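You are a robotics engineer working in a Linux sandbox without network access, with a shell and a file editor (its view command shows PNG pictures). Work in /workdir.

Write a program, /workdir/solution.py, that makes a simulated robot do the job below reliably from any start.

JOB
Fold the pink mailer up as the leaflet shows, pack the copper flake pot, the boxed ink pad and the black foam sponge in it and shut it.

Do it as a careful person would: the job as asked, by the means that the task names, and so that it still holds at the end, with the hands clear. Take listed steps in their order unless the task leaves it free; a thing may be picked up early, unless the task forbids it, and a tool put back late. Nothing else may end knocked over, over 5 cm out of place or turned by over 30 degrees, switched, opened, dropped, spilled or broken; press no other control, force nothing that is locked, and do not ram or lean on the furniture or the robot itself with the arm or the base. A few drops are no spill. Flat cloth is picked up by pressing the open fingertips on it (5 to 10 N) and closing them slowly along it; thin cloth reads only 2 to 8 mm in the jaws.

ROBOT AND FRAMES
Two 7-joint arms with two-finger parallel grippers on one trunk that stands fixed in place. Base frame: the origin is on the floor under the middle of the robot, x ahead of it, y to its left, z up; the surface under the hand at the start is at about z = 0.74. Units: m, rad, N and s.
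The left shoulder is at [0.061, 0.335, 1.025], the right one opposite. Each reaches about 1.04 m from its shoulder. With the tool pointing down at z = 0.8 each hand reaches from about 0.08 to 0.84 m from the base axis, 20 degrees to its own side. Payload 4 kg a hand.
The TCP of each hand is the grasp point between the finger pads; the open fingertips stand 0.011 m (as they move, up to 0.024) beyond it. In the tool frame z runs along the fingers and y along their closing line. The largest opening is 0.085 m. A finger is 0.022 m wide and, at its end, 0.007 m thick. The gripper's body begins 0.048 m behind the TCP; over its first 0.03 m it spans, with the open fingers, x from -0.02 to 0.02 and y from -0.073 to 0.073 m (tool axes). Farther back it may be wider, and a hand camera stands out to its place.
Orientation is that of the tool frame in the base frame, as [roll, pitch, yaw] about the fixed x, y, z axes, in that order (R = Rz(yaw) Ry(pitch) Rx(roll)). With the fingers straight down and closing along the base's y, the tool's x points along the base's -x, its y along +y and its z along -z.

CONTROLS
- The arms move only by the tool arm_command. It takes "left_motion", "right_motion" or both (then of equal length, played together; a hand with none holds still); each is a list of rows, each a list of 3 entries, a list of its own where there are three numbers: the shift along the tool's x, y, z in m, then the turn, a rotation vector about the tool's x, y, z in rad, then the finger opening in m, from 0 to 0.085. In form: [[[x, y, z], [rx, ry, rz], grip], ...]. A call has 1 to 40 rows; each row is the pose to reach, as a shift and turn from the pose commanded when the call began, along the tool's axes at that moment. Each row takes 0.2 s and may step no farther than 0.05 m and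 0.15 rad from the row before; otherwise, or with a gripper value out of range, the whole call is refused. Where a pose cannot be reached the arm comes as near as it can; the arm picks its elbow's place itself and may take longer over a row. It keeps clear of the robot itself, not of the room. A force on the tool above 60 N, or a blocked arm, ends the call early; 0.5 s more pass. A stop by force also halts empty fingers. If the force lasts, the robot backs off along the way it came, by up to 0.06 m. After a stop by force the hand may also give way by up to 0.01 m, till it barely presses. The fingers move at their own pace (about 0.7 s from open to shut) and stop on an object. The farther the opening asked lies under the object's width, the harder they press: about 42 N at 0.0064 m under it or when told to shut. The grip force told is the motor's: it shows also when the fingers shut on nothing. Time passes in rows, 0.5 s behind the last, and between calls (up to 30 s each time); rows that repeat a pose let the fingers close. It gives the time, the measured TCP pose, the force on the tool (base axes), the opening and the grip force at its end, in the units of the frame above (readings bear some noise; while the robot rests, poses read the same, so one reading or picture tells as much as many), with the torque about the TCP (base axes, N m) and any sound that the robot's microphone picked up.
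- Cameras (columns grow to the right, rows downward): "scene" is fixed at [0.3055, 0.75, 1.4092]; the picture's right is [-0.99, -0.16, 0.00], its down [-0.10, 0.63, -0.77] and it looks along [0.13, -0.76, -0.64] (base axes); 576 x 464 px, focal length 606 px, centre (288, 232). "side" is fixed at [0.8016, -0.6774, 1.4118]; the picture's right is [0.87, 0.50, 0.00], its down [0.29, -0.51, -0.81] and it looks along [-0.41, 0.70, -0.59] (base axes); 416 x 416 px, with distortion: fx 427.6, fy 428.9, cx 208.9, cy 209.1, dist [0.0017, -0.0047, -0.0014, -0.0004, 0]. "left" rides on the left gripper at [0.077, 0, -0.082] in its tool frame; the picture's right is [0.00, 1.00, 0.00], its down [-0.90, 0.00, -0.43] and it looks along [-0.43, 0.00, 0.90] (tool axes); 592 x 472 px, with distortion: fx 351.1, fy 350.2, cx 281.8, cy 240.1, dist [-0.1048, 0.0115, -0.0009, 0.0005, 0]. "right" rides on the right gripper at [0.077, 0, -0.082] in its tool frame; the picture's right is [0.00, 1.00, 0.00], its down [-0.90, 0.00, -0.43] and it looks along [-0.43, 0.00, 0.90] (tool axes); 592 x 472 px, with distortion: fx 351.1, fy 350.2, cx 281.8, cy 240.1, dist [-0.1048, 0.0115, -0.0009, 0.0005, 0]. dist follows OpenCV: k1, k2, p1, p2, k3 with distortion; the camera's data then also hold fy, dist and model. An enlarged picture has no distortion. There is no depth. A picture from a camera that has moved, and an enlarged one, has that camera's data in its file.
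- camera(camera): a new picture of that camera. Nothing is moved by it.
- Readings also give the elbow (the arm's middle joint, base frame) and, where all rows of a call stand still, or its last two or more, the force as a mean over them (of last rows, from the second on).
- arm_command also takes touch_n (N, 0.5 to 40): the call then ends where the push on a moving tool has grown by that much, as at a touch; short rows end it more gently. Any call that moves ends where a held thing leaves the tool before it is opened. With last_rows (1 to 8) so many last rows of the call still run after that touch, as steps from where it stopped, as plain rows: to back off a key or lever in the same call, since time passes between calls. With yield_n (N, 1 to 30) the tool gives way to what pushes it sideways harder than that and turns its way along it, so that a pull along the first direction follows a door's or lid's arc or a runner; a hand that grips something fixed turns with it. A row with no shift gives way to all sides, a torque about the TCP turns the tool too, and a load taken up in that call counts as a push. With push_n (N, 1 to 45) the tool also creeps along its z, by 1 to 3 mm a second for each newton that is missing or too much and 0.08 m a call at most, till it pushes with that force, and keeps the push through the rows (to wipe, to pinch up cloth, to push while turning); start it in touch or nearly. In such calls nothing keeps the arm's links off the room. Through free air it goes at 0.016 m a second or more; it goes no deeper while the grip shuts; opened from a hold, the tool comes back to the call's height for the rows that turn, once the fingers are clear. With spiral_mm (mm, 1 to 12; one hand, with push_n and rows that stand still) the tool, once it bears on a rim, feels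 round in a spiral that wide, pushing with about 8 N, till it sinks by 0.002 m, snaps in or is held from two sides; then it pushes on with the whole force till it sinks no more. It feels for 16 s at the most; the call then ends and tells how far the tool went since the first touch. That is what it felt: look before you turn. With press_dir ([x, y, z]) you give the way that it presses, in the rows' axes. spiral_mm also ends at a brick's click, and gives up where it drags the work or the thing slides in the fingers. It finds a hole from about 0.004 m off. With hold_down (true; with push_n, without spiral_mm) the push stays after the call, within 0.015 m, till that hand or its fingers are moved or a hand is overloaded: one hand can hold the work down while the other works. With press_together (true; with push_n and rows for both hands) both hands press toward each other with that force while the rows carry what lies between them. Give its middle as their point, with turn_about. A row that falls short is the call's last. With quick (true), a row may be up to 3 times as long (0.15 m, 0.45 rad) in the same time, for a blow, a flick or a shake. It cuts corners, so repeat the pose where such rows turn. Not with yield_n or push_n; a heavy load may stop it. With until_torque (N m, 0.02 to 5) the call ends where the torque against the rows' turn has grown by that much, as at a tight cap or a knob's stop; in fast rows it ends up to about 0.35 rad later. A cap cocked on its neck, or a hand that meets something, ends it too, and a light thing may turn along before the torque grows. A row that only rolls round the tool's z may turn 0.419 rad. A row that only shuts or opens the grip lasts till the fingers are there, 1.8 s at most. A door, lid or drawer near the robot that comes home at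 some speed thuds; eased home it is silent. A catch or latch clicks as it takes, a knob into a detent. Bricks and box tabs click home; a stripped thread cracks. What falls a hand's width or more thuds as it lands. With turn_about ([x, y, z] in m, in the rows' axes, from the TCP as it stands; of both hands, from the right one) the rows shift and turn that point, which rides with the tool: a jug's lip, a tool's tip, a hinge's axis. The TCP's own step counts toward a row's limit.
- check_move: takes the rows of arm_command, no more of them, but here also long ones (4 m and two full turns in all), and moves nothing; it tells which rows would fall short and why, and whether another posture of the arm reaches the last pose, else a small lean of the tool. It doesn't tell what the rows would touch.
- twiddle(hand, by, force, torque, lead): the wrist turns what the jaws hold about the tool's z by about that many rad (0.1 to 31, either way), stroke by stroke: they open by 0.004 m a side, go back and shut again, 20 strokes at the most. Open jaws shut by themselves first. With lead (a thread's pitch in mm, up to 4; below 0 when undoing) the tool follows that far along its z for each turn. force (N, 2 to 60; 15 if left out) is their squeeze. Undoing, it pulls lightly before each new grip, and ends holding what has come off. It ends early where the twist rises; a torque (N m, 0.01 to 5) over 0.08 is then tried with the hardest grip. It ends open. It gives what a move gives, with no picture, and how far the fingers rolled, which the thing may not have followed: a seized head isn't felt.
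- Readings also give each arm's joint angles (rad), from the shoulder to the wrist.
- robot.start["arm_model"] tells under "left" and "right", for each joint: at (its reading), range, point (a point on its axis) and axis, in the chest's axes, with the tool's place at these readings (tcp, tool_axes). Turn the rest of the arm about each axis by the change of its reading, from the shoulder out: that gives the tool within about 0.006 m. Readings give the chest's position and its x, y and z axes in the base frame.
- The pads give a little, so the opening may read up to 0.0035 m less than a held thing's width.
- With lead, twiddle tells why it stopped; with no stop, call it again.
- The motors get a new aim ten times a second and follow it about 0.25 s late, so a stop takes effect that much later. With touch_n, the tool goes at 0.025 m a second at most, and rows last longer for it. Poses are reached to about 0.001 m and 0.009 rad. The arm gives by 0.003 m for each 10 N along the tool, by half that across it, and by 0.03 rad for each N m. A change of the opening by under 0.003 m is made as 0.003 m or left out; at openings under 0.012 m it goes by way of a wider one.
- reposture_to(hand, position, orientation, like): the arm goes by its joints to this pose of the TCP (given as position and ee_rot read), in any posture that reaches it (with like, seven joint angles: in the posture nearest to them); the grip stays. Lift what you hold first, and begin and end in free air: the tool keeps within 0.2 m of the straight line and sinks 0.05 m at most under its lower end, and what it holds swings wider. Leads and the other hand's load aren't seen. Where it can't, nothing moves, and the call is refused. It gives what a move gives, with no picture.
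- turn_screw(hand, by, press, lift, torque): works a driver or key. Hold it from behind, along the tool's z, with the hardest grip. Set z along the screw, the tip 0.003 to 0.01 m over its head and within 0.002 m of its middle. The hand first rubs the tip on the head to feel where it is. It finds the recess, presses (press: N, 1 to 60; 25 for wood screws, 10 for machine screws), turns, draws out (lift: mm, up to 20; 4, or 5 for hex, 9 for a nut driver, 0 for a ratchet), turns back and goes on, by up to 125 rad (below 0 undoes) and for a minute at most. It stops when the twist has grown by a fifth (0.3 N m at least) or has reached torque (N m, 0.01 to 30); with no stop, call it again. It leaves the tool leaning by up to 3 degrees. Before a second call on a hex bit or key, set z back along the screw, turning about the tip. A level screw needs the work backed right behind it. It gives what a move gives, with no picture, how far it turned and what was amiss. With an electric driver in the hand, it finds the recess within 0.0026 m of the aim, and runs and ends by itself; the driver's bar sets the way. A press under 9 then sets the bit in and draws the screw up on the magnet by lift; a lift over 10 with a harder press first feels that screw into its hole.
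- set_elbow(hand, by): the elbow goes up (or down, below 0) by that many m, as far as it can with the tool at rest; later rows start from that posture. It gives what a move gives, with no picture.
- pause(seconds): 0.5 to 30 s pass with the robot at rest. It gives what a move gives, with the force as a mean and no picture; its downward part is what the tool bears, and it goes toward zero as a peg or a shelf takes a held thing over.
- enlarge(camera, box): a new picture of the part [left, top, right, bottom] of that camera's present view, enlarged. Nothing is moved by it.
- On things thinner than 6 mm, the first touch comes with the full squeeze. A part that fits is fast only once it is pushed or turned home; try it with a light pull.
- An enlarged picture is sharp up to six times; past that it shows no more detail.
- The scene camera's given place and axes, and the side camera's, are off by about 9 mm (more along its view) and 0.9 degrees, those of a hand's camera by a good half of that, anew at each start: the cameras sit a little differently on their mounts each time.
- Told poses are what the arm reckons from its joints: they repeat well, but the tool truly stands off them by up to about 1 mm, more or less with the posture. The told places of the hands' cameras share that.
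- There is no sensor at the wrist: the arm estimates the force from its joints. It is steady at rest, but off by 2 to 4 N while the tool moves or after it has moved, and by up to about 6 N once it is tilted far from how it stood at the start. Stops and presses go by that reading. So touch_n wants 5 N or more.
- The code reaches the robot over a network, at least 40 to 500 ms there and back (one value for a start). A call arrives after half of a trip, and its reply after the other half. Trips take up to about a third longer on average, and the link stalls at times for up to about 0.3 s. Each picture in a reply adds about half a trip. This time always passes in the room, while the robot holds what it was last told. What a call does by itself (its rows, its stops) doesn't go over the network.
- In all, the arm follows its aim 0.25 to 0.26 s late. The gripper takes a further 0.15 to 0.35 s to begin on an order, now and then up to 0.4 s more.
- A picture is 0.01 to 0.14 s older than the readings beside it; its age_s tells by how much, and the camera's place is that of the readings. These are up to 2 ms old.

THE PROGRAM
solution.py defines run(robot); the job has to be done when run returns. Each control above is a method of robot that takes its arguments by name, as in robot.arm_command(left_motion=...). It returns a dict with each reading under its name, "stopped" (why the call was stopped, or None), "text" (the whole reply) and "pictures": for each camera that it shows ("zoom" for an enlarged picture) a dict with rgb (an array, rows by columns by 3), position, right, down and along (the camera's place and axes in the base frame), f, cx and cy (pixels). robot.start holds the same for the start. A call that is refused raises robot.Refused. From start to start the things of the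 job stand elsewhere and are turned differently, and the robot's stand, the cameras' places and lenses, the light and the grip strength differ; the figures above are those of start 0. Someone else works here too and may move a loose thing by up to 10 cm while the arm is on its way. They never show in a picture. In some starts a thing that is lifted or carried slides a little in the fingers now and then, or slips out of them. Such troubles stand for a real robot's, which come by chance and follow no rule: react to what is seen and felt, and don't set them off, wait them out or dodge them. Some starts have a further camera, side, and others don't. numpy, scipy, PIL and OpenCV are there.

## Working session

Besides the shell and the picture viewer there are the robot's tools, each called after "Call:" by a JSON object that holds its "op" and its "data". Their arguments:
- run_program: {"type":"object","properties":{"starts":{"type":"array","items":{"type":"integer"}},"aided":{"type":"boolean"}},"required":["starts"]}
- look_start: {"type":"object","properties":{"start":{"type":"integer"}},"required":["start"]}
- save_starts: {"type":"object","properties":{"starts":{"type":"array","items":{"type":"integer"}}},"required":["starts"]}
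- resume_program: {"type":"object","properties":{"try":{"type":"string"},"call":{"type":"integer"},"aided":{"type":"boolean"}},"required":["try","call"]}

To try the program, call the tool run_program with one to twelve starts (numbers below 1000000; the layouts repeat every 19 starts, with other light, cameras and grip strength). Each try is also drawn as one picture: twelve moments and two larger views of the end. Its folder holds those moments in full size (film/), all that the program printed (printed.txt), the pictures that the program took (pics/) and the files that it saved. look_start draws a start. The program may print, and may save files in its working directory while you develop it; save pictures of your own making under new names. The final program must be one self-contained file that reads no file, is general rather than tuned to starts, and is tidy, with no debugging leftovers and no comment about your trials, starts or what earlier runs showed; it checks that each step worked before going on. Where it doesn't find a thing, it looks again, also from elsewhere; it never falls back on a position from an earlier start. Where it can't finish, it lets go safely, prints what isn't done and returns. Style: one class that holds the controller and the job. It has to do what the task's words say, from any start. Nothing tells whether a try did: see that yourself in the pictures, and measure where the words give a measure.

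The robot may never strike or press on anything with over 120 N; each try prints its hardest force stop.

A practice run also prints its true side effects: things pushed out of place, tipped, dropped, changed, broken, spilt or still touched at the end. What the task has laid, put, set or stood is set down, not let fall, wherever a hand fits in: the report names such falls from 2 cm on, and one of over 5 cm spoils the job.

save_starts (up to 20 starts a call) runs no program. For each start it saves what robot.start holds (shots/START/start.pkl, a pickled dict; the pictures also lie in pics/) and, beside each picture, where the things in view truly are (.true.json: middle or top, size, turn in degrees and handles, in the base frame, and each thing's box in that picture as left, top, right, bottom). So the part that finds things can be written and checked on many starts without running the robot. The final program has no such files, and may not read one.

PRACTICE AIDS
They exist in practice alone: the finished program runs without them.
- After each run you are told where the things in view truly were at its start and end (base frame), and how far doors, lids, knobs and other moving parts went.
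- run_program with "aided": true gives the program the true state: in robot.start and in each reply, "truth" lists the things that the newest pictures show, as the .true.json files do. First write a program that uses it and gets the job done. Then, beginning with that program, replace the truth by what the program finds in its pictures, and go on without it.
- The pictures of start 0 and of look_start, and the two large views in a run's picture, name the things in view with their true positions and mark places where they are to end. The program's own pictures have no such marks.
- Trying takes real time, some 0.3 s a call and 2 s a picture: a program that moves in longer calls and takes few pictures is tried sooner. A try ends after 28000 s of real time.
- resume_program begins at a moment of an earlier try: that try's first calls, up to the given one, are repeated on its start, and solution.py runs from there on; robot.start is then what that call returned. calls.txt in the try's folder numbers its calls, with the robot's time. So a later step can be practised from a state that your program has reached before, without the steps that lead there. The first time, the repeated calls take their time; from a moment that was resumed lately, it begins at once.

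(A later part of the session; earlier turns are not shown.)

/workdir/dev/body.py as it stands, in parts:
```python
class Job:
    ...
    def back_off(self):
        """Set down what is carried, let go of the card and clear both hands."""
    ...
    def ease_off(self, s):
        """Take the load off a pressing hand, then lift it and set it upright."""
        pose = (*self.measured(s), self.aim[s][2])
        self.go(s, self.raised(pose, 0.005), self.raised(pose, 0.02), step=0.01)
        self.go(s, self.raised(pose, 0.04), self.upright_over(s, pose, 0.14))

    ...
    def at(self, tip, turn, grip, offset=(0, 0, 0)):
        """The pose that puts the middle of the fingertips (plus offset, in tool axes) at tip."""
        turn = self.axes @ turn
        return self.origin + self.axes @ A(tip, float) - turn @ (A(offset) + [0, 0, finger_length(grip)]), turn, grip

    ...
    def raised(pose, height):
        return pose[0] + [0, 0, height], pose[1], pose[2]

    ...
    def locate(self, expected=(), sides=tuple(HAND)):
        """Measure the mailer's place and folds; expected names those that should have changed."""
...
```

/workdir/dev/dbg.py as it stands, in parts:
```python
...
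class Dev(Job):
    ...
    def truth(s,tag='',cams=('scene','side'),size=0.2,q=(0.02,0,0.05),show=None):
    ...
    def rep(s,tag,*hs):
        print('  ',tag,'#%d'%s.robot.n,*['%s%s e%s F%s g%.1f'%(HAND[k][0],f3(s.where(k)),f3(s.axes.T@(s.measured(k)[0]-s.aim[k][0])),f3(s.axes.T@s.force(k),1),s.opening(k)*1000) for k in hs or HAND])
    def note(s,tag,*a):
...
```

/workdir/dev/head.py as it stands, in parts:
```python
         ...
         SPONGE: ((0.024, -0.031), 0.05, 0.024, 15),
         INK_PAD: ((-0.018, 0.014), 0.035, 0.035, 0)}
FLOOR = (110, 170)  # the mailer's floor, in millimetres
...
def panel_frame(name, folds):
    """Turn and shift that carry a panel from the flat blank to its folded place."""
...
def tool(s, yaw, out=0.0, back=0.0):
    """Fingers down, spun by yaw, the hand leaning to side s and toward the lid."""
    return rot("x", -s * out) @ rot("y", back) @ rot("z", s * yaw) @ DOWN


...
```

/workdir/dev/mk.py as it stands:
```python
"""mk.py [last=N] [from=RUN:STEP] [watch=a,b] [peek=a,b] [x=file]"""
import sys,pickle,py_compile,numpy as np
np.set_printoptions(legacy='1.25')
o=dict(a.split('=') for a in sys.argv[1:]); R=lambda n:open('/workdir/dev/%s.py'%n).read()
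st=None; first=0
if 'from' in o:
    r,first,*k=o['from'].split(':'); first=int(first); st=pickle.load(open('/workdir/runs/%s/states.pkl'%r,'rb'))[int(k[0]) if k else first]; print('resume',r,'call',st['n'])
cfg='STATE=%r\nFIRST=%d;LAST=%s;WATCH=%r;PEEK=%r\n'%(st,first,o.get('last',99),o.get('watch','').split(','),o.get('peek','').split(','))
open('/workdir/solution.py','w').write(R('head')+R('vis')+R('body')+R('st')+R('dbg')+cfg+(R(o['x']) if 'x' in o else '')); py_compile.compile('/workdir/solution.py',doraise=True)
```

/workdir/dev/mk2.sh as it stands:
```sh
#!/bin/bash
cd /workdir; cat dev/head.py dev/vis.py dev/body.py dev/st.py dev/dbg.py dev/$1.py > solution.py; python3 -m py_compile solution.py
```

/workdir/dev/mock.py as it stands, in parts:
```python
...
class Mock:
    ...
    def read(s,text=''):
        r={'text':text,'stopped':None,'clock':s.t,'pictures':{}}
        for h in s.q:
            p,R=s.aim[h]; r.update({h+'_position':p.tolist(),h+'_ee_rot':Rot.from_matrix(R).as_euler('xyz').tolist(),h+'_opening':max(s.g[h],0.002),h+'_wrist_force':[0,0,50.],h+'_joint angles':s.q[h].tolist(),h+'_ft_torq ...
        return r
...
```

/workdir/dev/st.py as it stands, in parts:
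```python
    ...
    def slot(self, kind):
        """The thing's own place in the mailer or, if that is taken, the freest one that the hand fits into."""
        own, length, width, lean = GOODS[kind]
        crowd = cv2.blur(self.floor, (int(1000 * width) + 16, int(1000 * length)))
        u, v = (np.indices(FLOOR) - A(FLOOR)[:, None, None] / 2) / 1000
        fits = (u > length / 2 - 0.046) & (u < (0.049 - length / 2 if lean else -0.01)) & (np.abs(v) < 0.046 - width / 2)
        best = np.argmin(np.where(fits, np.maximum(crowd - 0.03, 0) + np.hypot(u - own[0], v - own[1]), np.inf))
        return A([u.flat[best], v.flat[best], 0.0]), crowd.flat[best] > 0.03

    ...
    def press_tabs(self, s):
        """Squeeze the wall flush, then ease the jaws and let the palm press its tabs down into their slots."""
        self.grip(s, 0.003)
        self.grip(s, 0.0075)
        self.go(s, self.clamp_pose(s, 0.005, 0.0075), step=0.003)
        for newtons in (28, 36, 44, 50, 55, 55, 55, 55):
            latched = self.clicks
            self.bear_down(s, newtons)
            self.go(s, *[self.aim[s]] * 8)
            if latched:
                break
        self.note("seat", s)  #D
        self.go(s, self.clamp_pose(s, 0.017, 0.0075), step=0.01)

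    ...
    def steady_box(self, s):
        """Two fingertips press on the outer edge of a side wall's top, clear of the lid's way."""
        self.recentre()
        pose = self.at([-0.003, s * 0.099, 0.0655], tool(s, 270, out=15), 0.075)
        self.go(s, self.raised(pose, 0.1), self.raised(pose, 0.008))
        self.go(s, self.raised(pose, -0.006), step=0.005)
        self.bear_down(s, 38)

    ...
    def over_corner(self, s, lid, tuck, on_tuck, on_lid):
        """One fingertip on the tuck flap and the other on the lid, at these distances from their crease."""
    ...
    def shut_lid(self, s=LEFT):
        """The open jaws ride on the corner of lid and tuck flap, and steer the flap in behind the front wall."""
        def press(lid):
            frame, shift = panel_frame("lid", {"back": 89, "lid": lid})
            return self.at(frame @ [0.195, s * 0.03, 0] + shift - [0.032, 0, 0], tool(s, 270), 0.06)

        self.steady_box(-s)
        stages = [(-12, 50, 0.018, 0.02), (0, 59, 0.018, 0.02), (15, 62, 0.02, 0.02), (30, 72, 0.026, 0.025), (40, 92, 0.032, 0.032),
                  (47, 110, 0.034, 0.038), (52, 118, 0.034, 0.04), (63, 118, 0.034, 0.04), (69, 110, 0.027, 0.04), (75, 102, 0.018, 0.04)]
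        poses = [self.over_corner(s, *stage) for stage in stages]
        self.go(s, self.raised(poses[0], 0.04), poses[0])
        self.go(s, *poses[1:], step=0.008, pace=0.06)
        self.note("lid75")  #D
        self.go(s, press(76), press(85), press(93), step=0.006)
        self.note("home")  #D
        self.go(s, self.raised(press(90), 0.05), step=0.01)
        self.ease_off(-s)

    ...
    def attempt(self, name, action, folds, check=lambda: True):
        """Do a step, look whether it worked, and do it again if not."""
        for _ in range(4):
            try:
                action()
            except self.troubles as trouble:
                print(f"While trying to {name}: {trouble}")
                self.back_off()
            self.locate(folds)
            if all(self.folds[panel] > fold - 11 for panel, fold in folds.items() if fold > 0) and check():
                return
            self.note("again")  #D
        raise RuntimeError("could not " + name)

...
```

View /workdir/runs/066_start17/sheet0.jpg

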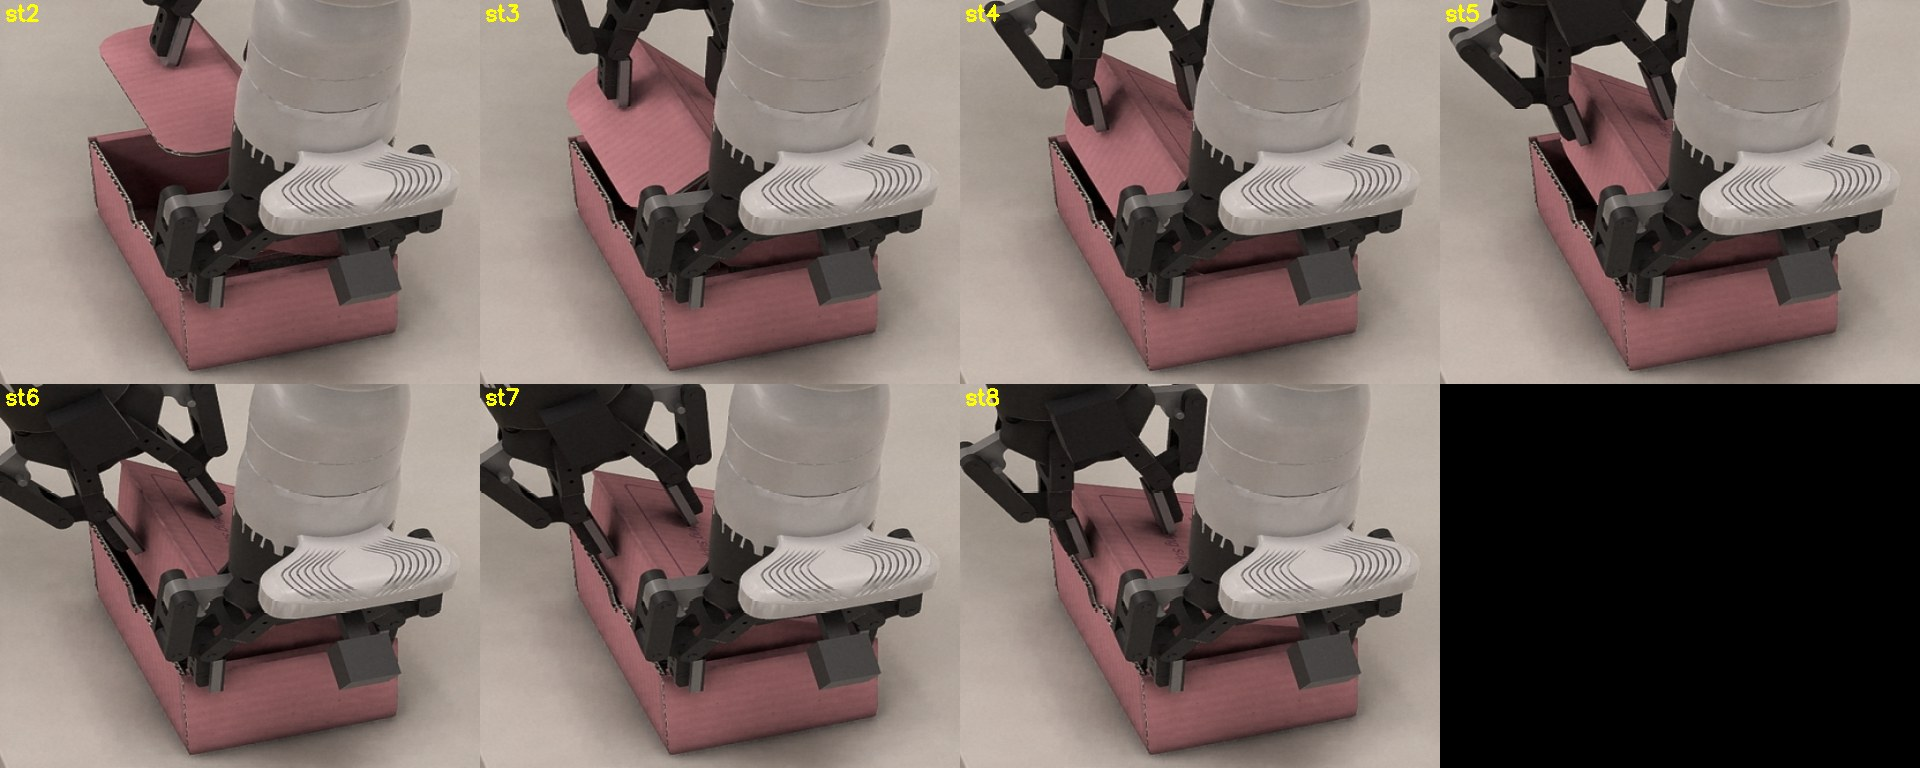

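```bash
cd /workdir
python3 - <<'E'
s=open('dev/st.py').read()
i=s.index("        self.steady_box(-s)\n        stages"); j=s.index('        self.note("lid75")')
s=s[:i]+'''        self.steady_box(-s)
        ajar, slack = self.folds["back"] + self.folds["lid"] - 89, min(self.folds["tuck"], 55)
        stages = [(ajar, slack - 14, 0.02), (ajar + 4, slack + 8, 0.02), (ajar + 8, 70, 0.02), (max(ajar + 8, 18), 75, 0.02),
                  (max(ajar + 5, 30), 88, 0.028), (max(ajar, 38), 108, 0.036), (46, 118, 0.04), (56, 118, 0.04)]
        poses = [self.over_corner(s, lid, tuck, 0.037, on_lid) for lid, tuck, on_lid in stages]
        poses += [self.over_corner(s, *stage, 0.04) for stage in ((63, 118, 0.035), (69, 110, 0.026), (77, 102, 0.015))]
        self.go(s, self.raised(poses[0], 0.06), poses[0])
        self.go(s, *poses[1:], step=0.005, pace=0.05)
'''+s[j:]
s=s.replace("press(76), press(85), press(93)","press(80), press(86), press(93)")
s=s.replace("for newtons in (28, 36, 44, 50, 55, 55, 55, 55):","for newtons in (37, 44, 50, 55, 55, 55, 55, 55):")
s=s.replace("cv2.blur(self.floor, (int(1000 * width) + 16, int(1000 * length)))","cv2.blur(self.floor, (int(1000 * width) + 16, int(1000 * length) + 8))")
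s=s.replace('''                action()
            except self.troubles as trouble:
                print(f"While trying to {name}: {trouble}")
                self.back_off()
            self.locate(folds)
''','''                action()
                self.locate(folds)
            except self.troubles as trouble:
                print(f"While trying to {name}: {trouble}")
                self.back_off()
                self.locate(folds)
''')
open('dev/st.py','w').write(s)
h=open('dev/head.py').read()
h=h.replace("INK_PAD: ((-0.018, 0.014)","INK_PAD: ((-0.024, 0.012)")
open('dev/head.py','w').write(h)
E
cat > dev/x8.py <<'E'
_go=Job.go; _n=[0]
def go(self,s,*stops,**o):
    if o.get('pace')==0.05 and len(stops)>5:
        _n[0]+=1
        for a,b in ((0,5),(5,7),(7,8),(8,10)):
            _go(self,s,*stops[a:b],**o); self.rep('st%d'%b,s); self.truth('st%d'%b,show='side' if _n[0]==2 else None,size=0.13,q=(0,0,0.08))
            if _n[0]==1 and b==5:
                _go(self,s,self.raised(self.aim[s],0.06),step=0.01); self.truth('free')
                def push(l):
                    f,sh=panel_frame('lid',{'back':89,'lid':l}); return self.at(f@[0.2,0.03,0]+sh+[0.004,0,0.002],tool(s,270),0.0)
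                _go(self,s,self.raised(push(0),0.1),*[push(l) for l in range(0,87,7)],self.raised(push(86),0.1),step=0.02); self.ease_off(-s)
                raise RuntimeError('forced miss')
        return True
    return _go(self,s,*stops,**o)
Dev.go=go
E
python3 dev/mk.py from=065_start17:17 x=x8 peek=home
```

```text
resume 065_start17 call 345
```

Call:
{"op": "resume_program", "data": {"try": "065_start17", "call": 345, "aided": true}}

```text
start 17: the program ran to its end; ended at 917 s after 64 calls; force stops 0; side effects: none; picture: runs/067_start17/film.png
truly, at the start (base frame, m): pink mailer middle [0.572, -0.017, 0.741], turned -31.0 degrees; copper flake pot middle [0.463, 0.262, 0.756], turned -11.0 degrees; pink mailer inside top [0.575, -0.014, 0.743], turned -31.0 degrees; boxed ink pad middle [0.509, -0.276, 0.751], turned 86.0 degrees; black foam sponge middle [0.573, -0.272, 0.749]; pink mailer left back ear middle [0.518, 0.116, 0.741], turned to 0.0 degrees (shut 90.0, open 0.0); pink mailer left lid wing middle [0.572, 0.187, 0.741], turned to 0.0 degrees (shut 90.0, open 0.0); pink mailer left outer wall middle [0.465, 0.047, 0.741], turned to -0.0 degrees (shut 90.0, open 0.0); pink mailer left wall top middle [0.435, 0.065, 0.741], turned to 0.0 degrees (shut 90.0, open 0.0); pink mailer back wall middle [0.618, 0.059, 0.741], turned to -0.0 degrees (shut 90.0, open 0.0); pink mailer left inner wall middle [0.406, 0.082, 0.741], turned to 0.0 degrees (shut 90.0, open 0.0); pink mailer lid middle [0.662, 0.133, 0.741], turned to -0.0 degrees (shut 90.0, open 0.0); pink mailer right front ear middle [0.627, -0.15, 0.741], turned to -0.0 degrees (shut 90.0, open 0.0); pink mailer tuck flap middle [0.704, 0.204, 0.741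], turned to -0.0 degrees (shut 90.0, open 0.0); pink mailer front wall middle [0.528, -0.092, 0.741], turned to 0.0 degrees (shut 90.0, open 0.0); pink mailer left front ear middle [0.429, -0.033, 0.741], turned to -0.0 degrees (shut 90.0, open 0.0)
truly, at the end (base frame, m): pink mailer left wall top middle [0.494, 0.094, 0.805], turned to 89.0 degrees (shut 90.0, open 0.0); pink mailer right wall top middle [0.496, -0.087, 0.804], turned to 92.2 degrees (shut 90.0, open 0.0); pink mailer left outer wall middle [0.494, 0.097, 0.773], turned to 89.6 degrees (shut 90.0, open 0.0); pink mailer right outer wall middle [0.497, -0.09, 0.773], turned to 89.6 degrees (shut 90.0, open 0.0); pink mailer left lid wing middle [0.495, 0.083, 0.78], turned to 95.5 degrees (shut 90.0, open 0.0); pink mailer right inner wall middle [0.496, -0.083, 0.773], turned to 87.1 degrees (shut 90.0, open 0.0); pink mailer right lid wing middle [0.497, -0.076, 0.78], turned to 95.7 degrees (shut 90.0, open 0.0); pink mailer lid middle [0.496, 0.004, 0.803], turned to 90.1 degrees (shut 90.0, open 0.0); pink mailer tuck flap middle [0.442, 0.003, 0.774], turned to 89.5 degrees (shut 90.0, open 0.0); pink mailer front wall middle [0.439, 0.003, 0.773], turned to 89.3 degrees (shut 90.0, open 0.0)
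truly, parts that move: pink mailer left back ear turns from 90 (shut) to 0 (open) degrees: 0 at the start, 0 to 0 on the way, 0 at the end; pink mailer left lid wing turns from 90 (shut) to 0 (open) degrees: 0 at the start, 0 to 95.6 on the way, 95.5 at the end; pink mailer left outer wall turns from 90 (shut) to 0 (open) degrees: -0 at the start, -0 to 89.6 on the way, 89.6 at the end; pink mailer left wall top turns from 90 (shut) to 0 (open) degrees: 0 at the start, 0 to 89 on the way, 89 at the end; pink mailer back wall turns from 90 (shut) to 0 (open) degrees: -0 at the start, -0 to 91.2 on the way, 91 at the end; pink mailer left inner wall turns from 90 (shut) to 0 (open) degrees: 0 at the start, 0 to 90.4 on the way, 90.4 at the end; pink mailer lid turns from 90 (shut) to 0 (open) degrees: -0 at the start, -0 to 90.1 on the way, 90.1 at the end; pink mailer right front ear turns from 90 (shut) to 0 (open) degrees: -0 at the start, -0 to 90.2 on the way, 89.5 at the end
1 again; The mailer is folded, packed and shut.
```

```bash
cd /workdir && sed -E 's/ (Lbe|Lfe|Rbe|Rfe|Li|Lo|Lt|Ri|Ro|Rt)=-?[0-9\/]+//g' runs/067_start17/log.txt | cut -c1-130
```

```text
17 shut the lid #345 t=793
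   st5 #352 l[-9 30 126] e[-1 0 2] F[0 -0 3] g46.0
  #354 st5 B=91 F=90 Lw=96 Rw=96 lid=36 tuck=105 ('[-1 -1 1]', 0, 0)
  #357 free B=91 F=90 Lw=96 Rw=96 lid=21 tuck=63 ('[-1 -1 1]', 0, 0)
   >> 359 stopped in row 5 (right hand): the held thing left the tool
While trying to shut the lid: forced miss
   locate #372 met 0.99 at[494 4] 1 err[-0.7 1.0] -0.4 lid=38 tuck=58/56
  #376 again F=90 Lw=96 Rw=96 lid=38 tuck=56 ('[1 -1 1]', 0, 0)
   st5 #383 l[-12 30 122] e[-1 -0 1] F[-3 0 4] g46.0
  #386 st5 B=89 F=90 Lw=96 Rw=96 lid=41 tuck=102 ('[1 -1 1]', 0, 0)
   st7 #387 l[-20 30 100] e[-1 0 1] F[-2 2 2] g43.2
  #390 st7 B=89 F=90 Lw=96 Rw=96 lid=56 tuck=112 ('[1 -1 1]', 0, 0)
   st8 #391 l[-23 30 91] e[-1 0 1] F[-5 0 3] g41.2
  #394 st8 B=89 F=90 Lw=96 Rw=96 lid=62 tuck=114 ('[1 -1 1]', 0, 0)
   st10 #395 l[-30 30 82] e[0 0 2] F[-3 1 5] g40.4
  #398 st10 B=89 F=90 Lw=96 Rw=96 lid=74 tuck=101 ('[1 -1 1]', 0, 0)
   lid75 #398 l[-30 30 82] e[0 0 2] F[-3 1 5] g40.4 r[-1 -97 63] e[2 1 19] F[-7 -2 34] g78.8
   home #399 l[-49 30 64] e[-0 0 0] F[0 0 2] g60.8 r[-1 -97 63] e[2 1 19] F[-7 -2 34] g78.8
  #401 home B=91 F=89 Lw=96 Rw=96 lid=90 tuck=90 ('[1 -1 1]', 0, 0)
   >> 403 stopped in row 5 (right hand): the held thing left the tool
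   locate #408 met 1.00 at[495 4] 1 err[0.4 0.3] -0.4 lid=90 tuck=89
The mailer is folded, packed and shut.
```

```bash
cd /workdir && ls dev && wc -l dev/head.py dev/vis.py dev/body.py dev/st.py && cat dev/mk.py
```

```text
body.py
body_051.py
body_055.py
body_065.py
core_old.py
dbg.py
e1.py
e2.py
e3.py
e4.py
e5.py
e6.py
e7.py
geo.py
head.py
lg.sh
lib.py
mk.py
mk.sh
mk2.sh
mock.py
st.py
st_046.py
st_051.py
st_055.py
st_061.py
st_065.py
vis.py
x1.py
x2.py
x3.py
x4.py
x5.py
x6.py
x7.py
x8.py
   93 dev/head.py
  202 dev/vis.py
  333 dev/body.py
  516 dev/st.py
 1144 total
"""mk.py [last=N] [from=RUN:STEP] [watch=a,b] [peek=a,b] [x=file]"""
import sys,pickle,py_compile,numpy as np
np.set_printoptions(legacy='1.25')
o=dict(a.split('=') for a in sys.argv[1:]); R=lambda n:open('/workdir/dev/%s.py'%n).read()
st=None; first=0
if 'from' in o:
    r,first,*k=o['from'].split(':'); first=int(first); st=pickle.load(open('/workdir/runs/%s/states.pkl'%r,'rb'))[int(k[0]) if k else first]; print('resume',r,'call',st['n'])
cfg='STATE=%r\nFIRST=%d;LAST=%s;WATCH=%r;PEEK=%r\n'%(st,first,o.get('last',99),o.get('watch','').split(','),o.get('peek','').split(','))
open('/workdir/solution.py','w').write(R('head')+R('vis')+R('body')+R('st')+R('dbg')+cfg+(R(o['x']) if 'x' in o else '')); py_compile.compile('/workdir/solution.py',doraise=True)
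```

```bash
cd /workdir && cat dev/head.py
```

```text
import re
from contextlib import suppress
from functools import partial
from itertools import product

import cv2
import numpy as np
from scipy.optimize import least_squares
from scipy.spatial.transform import Rotation

A = np.array
DOWN = np.diag([-1.0, 1.0, -1.0])
LEFT, RIGHT = 1, -1
HAND = {LEFT: "left", RIGHT: "right"}
OPEN = 0.085
CARD = 0.003
TABLE = 0.74
BENCH = A([0.49, 0.0, TABLE])  # where both arms reach every fold
POT, INK_PAD, SPONGE = "copper flake pot", "boxed ink pad", "black foam sponge"
# kind -> its place in the mailer, its length and width, the lean that keeps the hand off the open lid
GOODS = {POT: ((0.027, 0.024), 0.037, 0.037, 15),
         SPONGE: ((0.024, -0.031), 0.05, 0.024, 15),
         INK_PAD: ((-0.024, 0.012), 0.035, 0.035, 0)}
FLOOR = (110, 170)  # the mailer's floor, in millimetres


def rot(axis, degrees):
    return Rotation.from_euler(axis, degrees, degrees=True).as_matrix()


def blank_panels():
    """The mailer's panels: name -> (parent, hinge point, hinge axis, outline).

    Coordinates are those of the flat blank: u runs from the middle of the base
    toward the lid, v to the left. A positive turn about the axis folds inward.
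    """
    def oblong(u0, u1, v0, v1):
        return [(u0, v0), (u1, v0), (u1, v1), (u0, v1)]

    tuck = [(229.5, 77.5), (270, 77.5), (282, 71), (286.5, 59)]
    panels = {
        "base": (None, (0, 0), (0, 1), oblong(-56.5, 56.5, -93.5, 93.5)),
        "front": ("base", (-56.5, 0), (0, 1), oblong(-120, -56.5, -90, 90)),
        "back": ("base", (56.5, 0), (0, -1), oblong(56.5, 120, -90, 90)),
        "lid": ("back", (120, 0), (0, -1), oblong(120, 229.5, -82, 82)),
        "tuck": ("lid", (229.5, 0), (0, -1), tuck + [(u, -v) for u, v in tuck[::-1]]),
    }
    ear = [(117.5, 90), (115.5, 119), (102, 142.5), (63, 142.5), (60, 139), (60, 90)]
    wing = [(123, 82), (126, 94), (132, 105), (141, 117), (152, 127), (168, 136.5),
            (204, 136.5), (223, 82)]
    for s in HAND:
        for name, parent, hinge, outline in (
                ("front ear", "front", 90, [(-u, v) for u, v in ear]),
                ("back ear", "back", 90, ear),
                ("outer", "base", 93.5, oblong(-58, 58, 93.5, 156.5)),
                ("top", ("outer", s), 156.5, oblong(-54, 54, 156.5, 163.5)),
                ("inner", ("top", s), 163.5, [(-54, 163.5), (54, 163.5), (51.5, 224), (-51.5, 224)]),
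                ("wing", "lid", 82, wing)):
            panels[name, s] = (parent, (0, s * hinge), (s, 0), [(u, s * v) for u, v in outline])
    return {name: (parent, A([*point, 1.5]) / 1000, A([*axis, 0.0]), A(outline) / 1000)
            for name, (parent, point, axis, outline) in panels.items()}


PANELS = blank_panels()


def panel_frame(name, folds):
    """Turn and shift that carry a panel from the flat blank to its folded place."""
    parent, point, axis, _ = PANELS[name]
    if parent is None:
        return np.eye(3), np.zeros(3)
    turn, shift = panel_frame(parent, folds)
    own = cv2.Rodrigues(axis * np.radians(folds.get(name, 0.0)))[0]
    return turn @ own, shift + turn @ (point - own @ point)


def tool(s, yaw, out=0.0, back=0.0):
    """Fingers down, spun by yaw, the hand leaning to side s and toward the lid."""
    return rot("x", -s * out) @ rot("y", back) @ rot("z", s * yaw) @ DOWN


def finger_length(grip):
    """How far the fingertips stand beyond the TCP."""
    return float(np.interp(grip, [0, 0.02, 0.04, 0.055, 0.07, 0.085],
                           [0.024, 0.024, 0.0224, 0.0199, 0.016, 0.0108]))


def finger_reach(turn, grip, way):
    """How far the fingertips' foremost corner stands out from their middle along way."""
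    x, y, z = turn.T @ way
    return 0.011 * abs(x) + max((grip / 2 + 0.004) * abs(y), (grip / 2 + 0.0067) * abs(y) - 0.001 * z)
```

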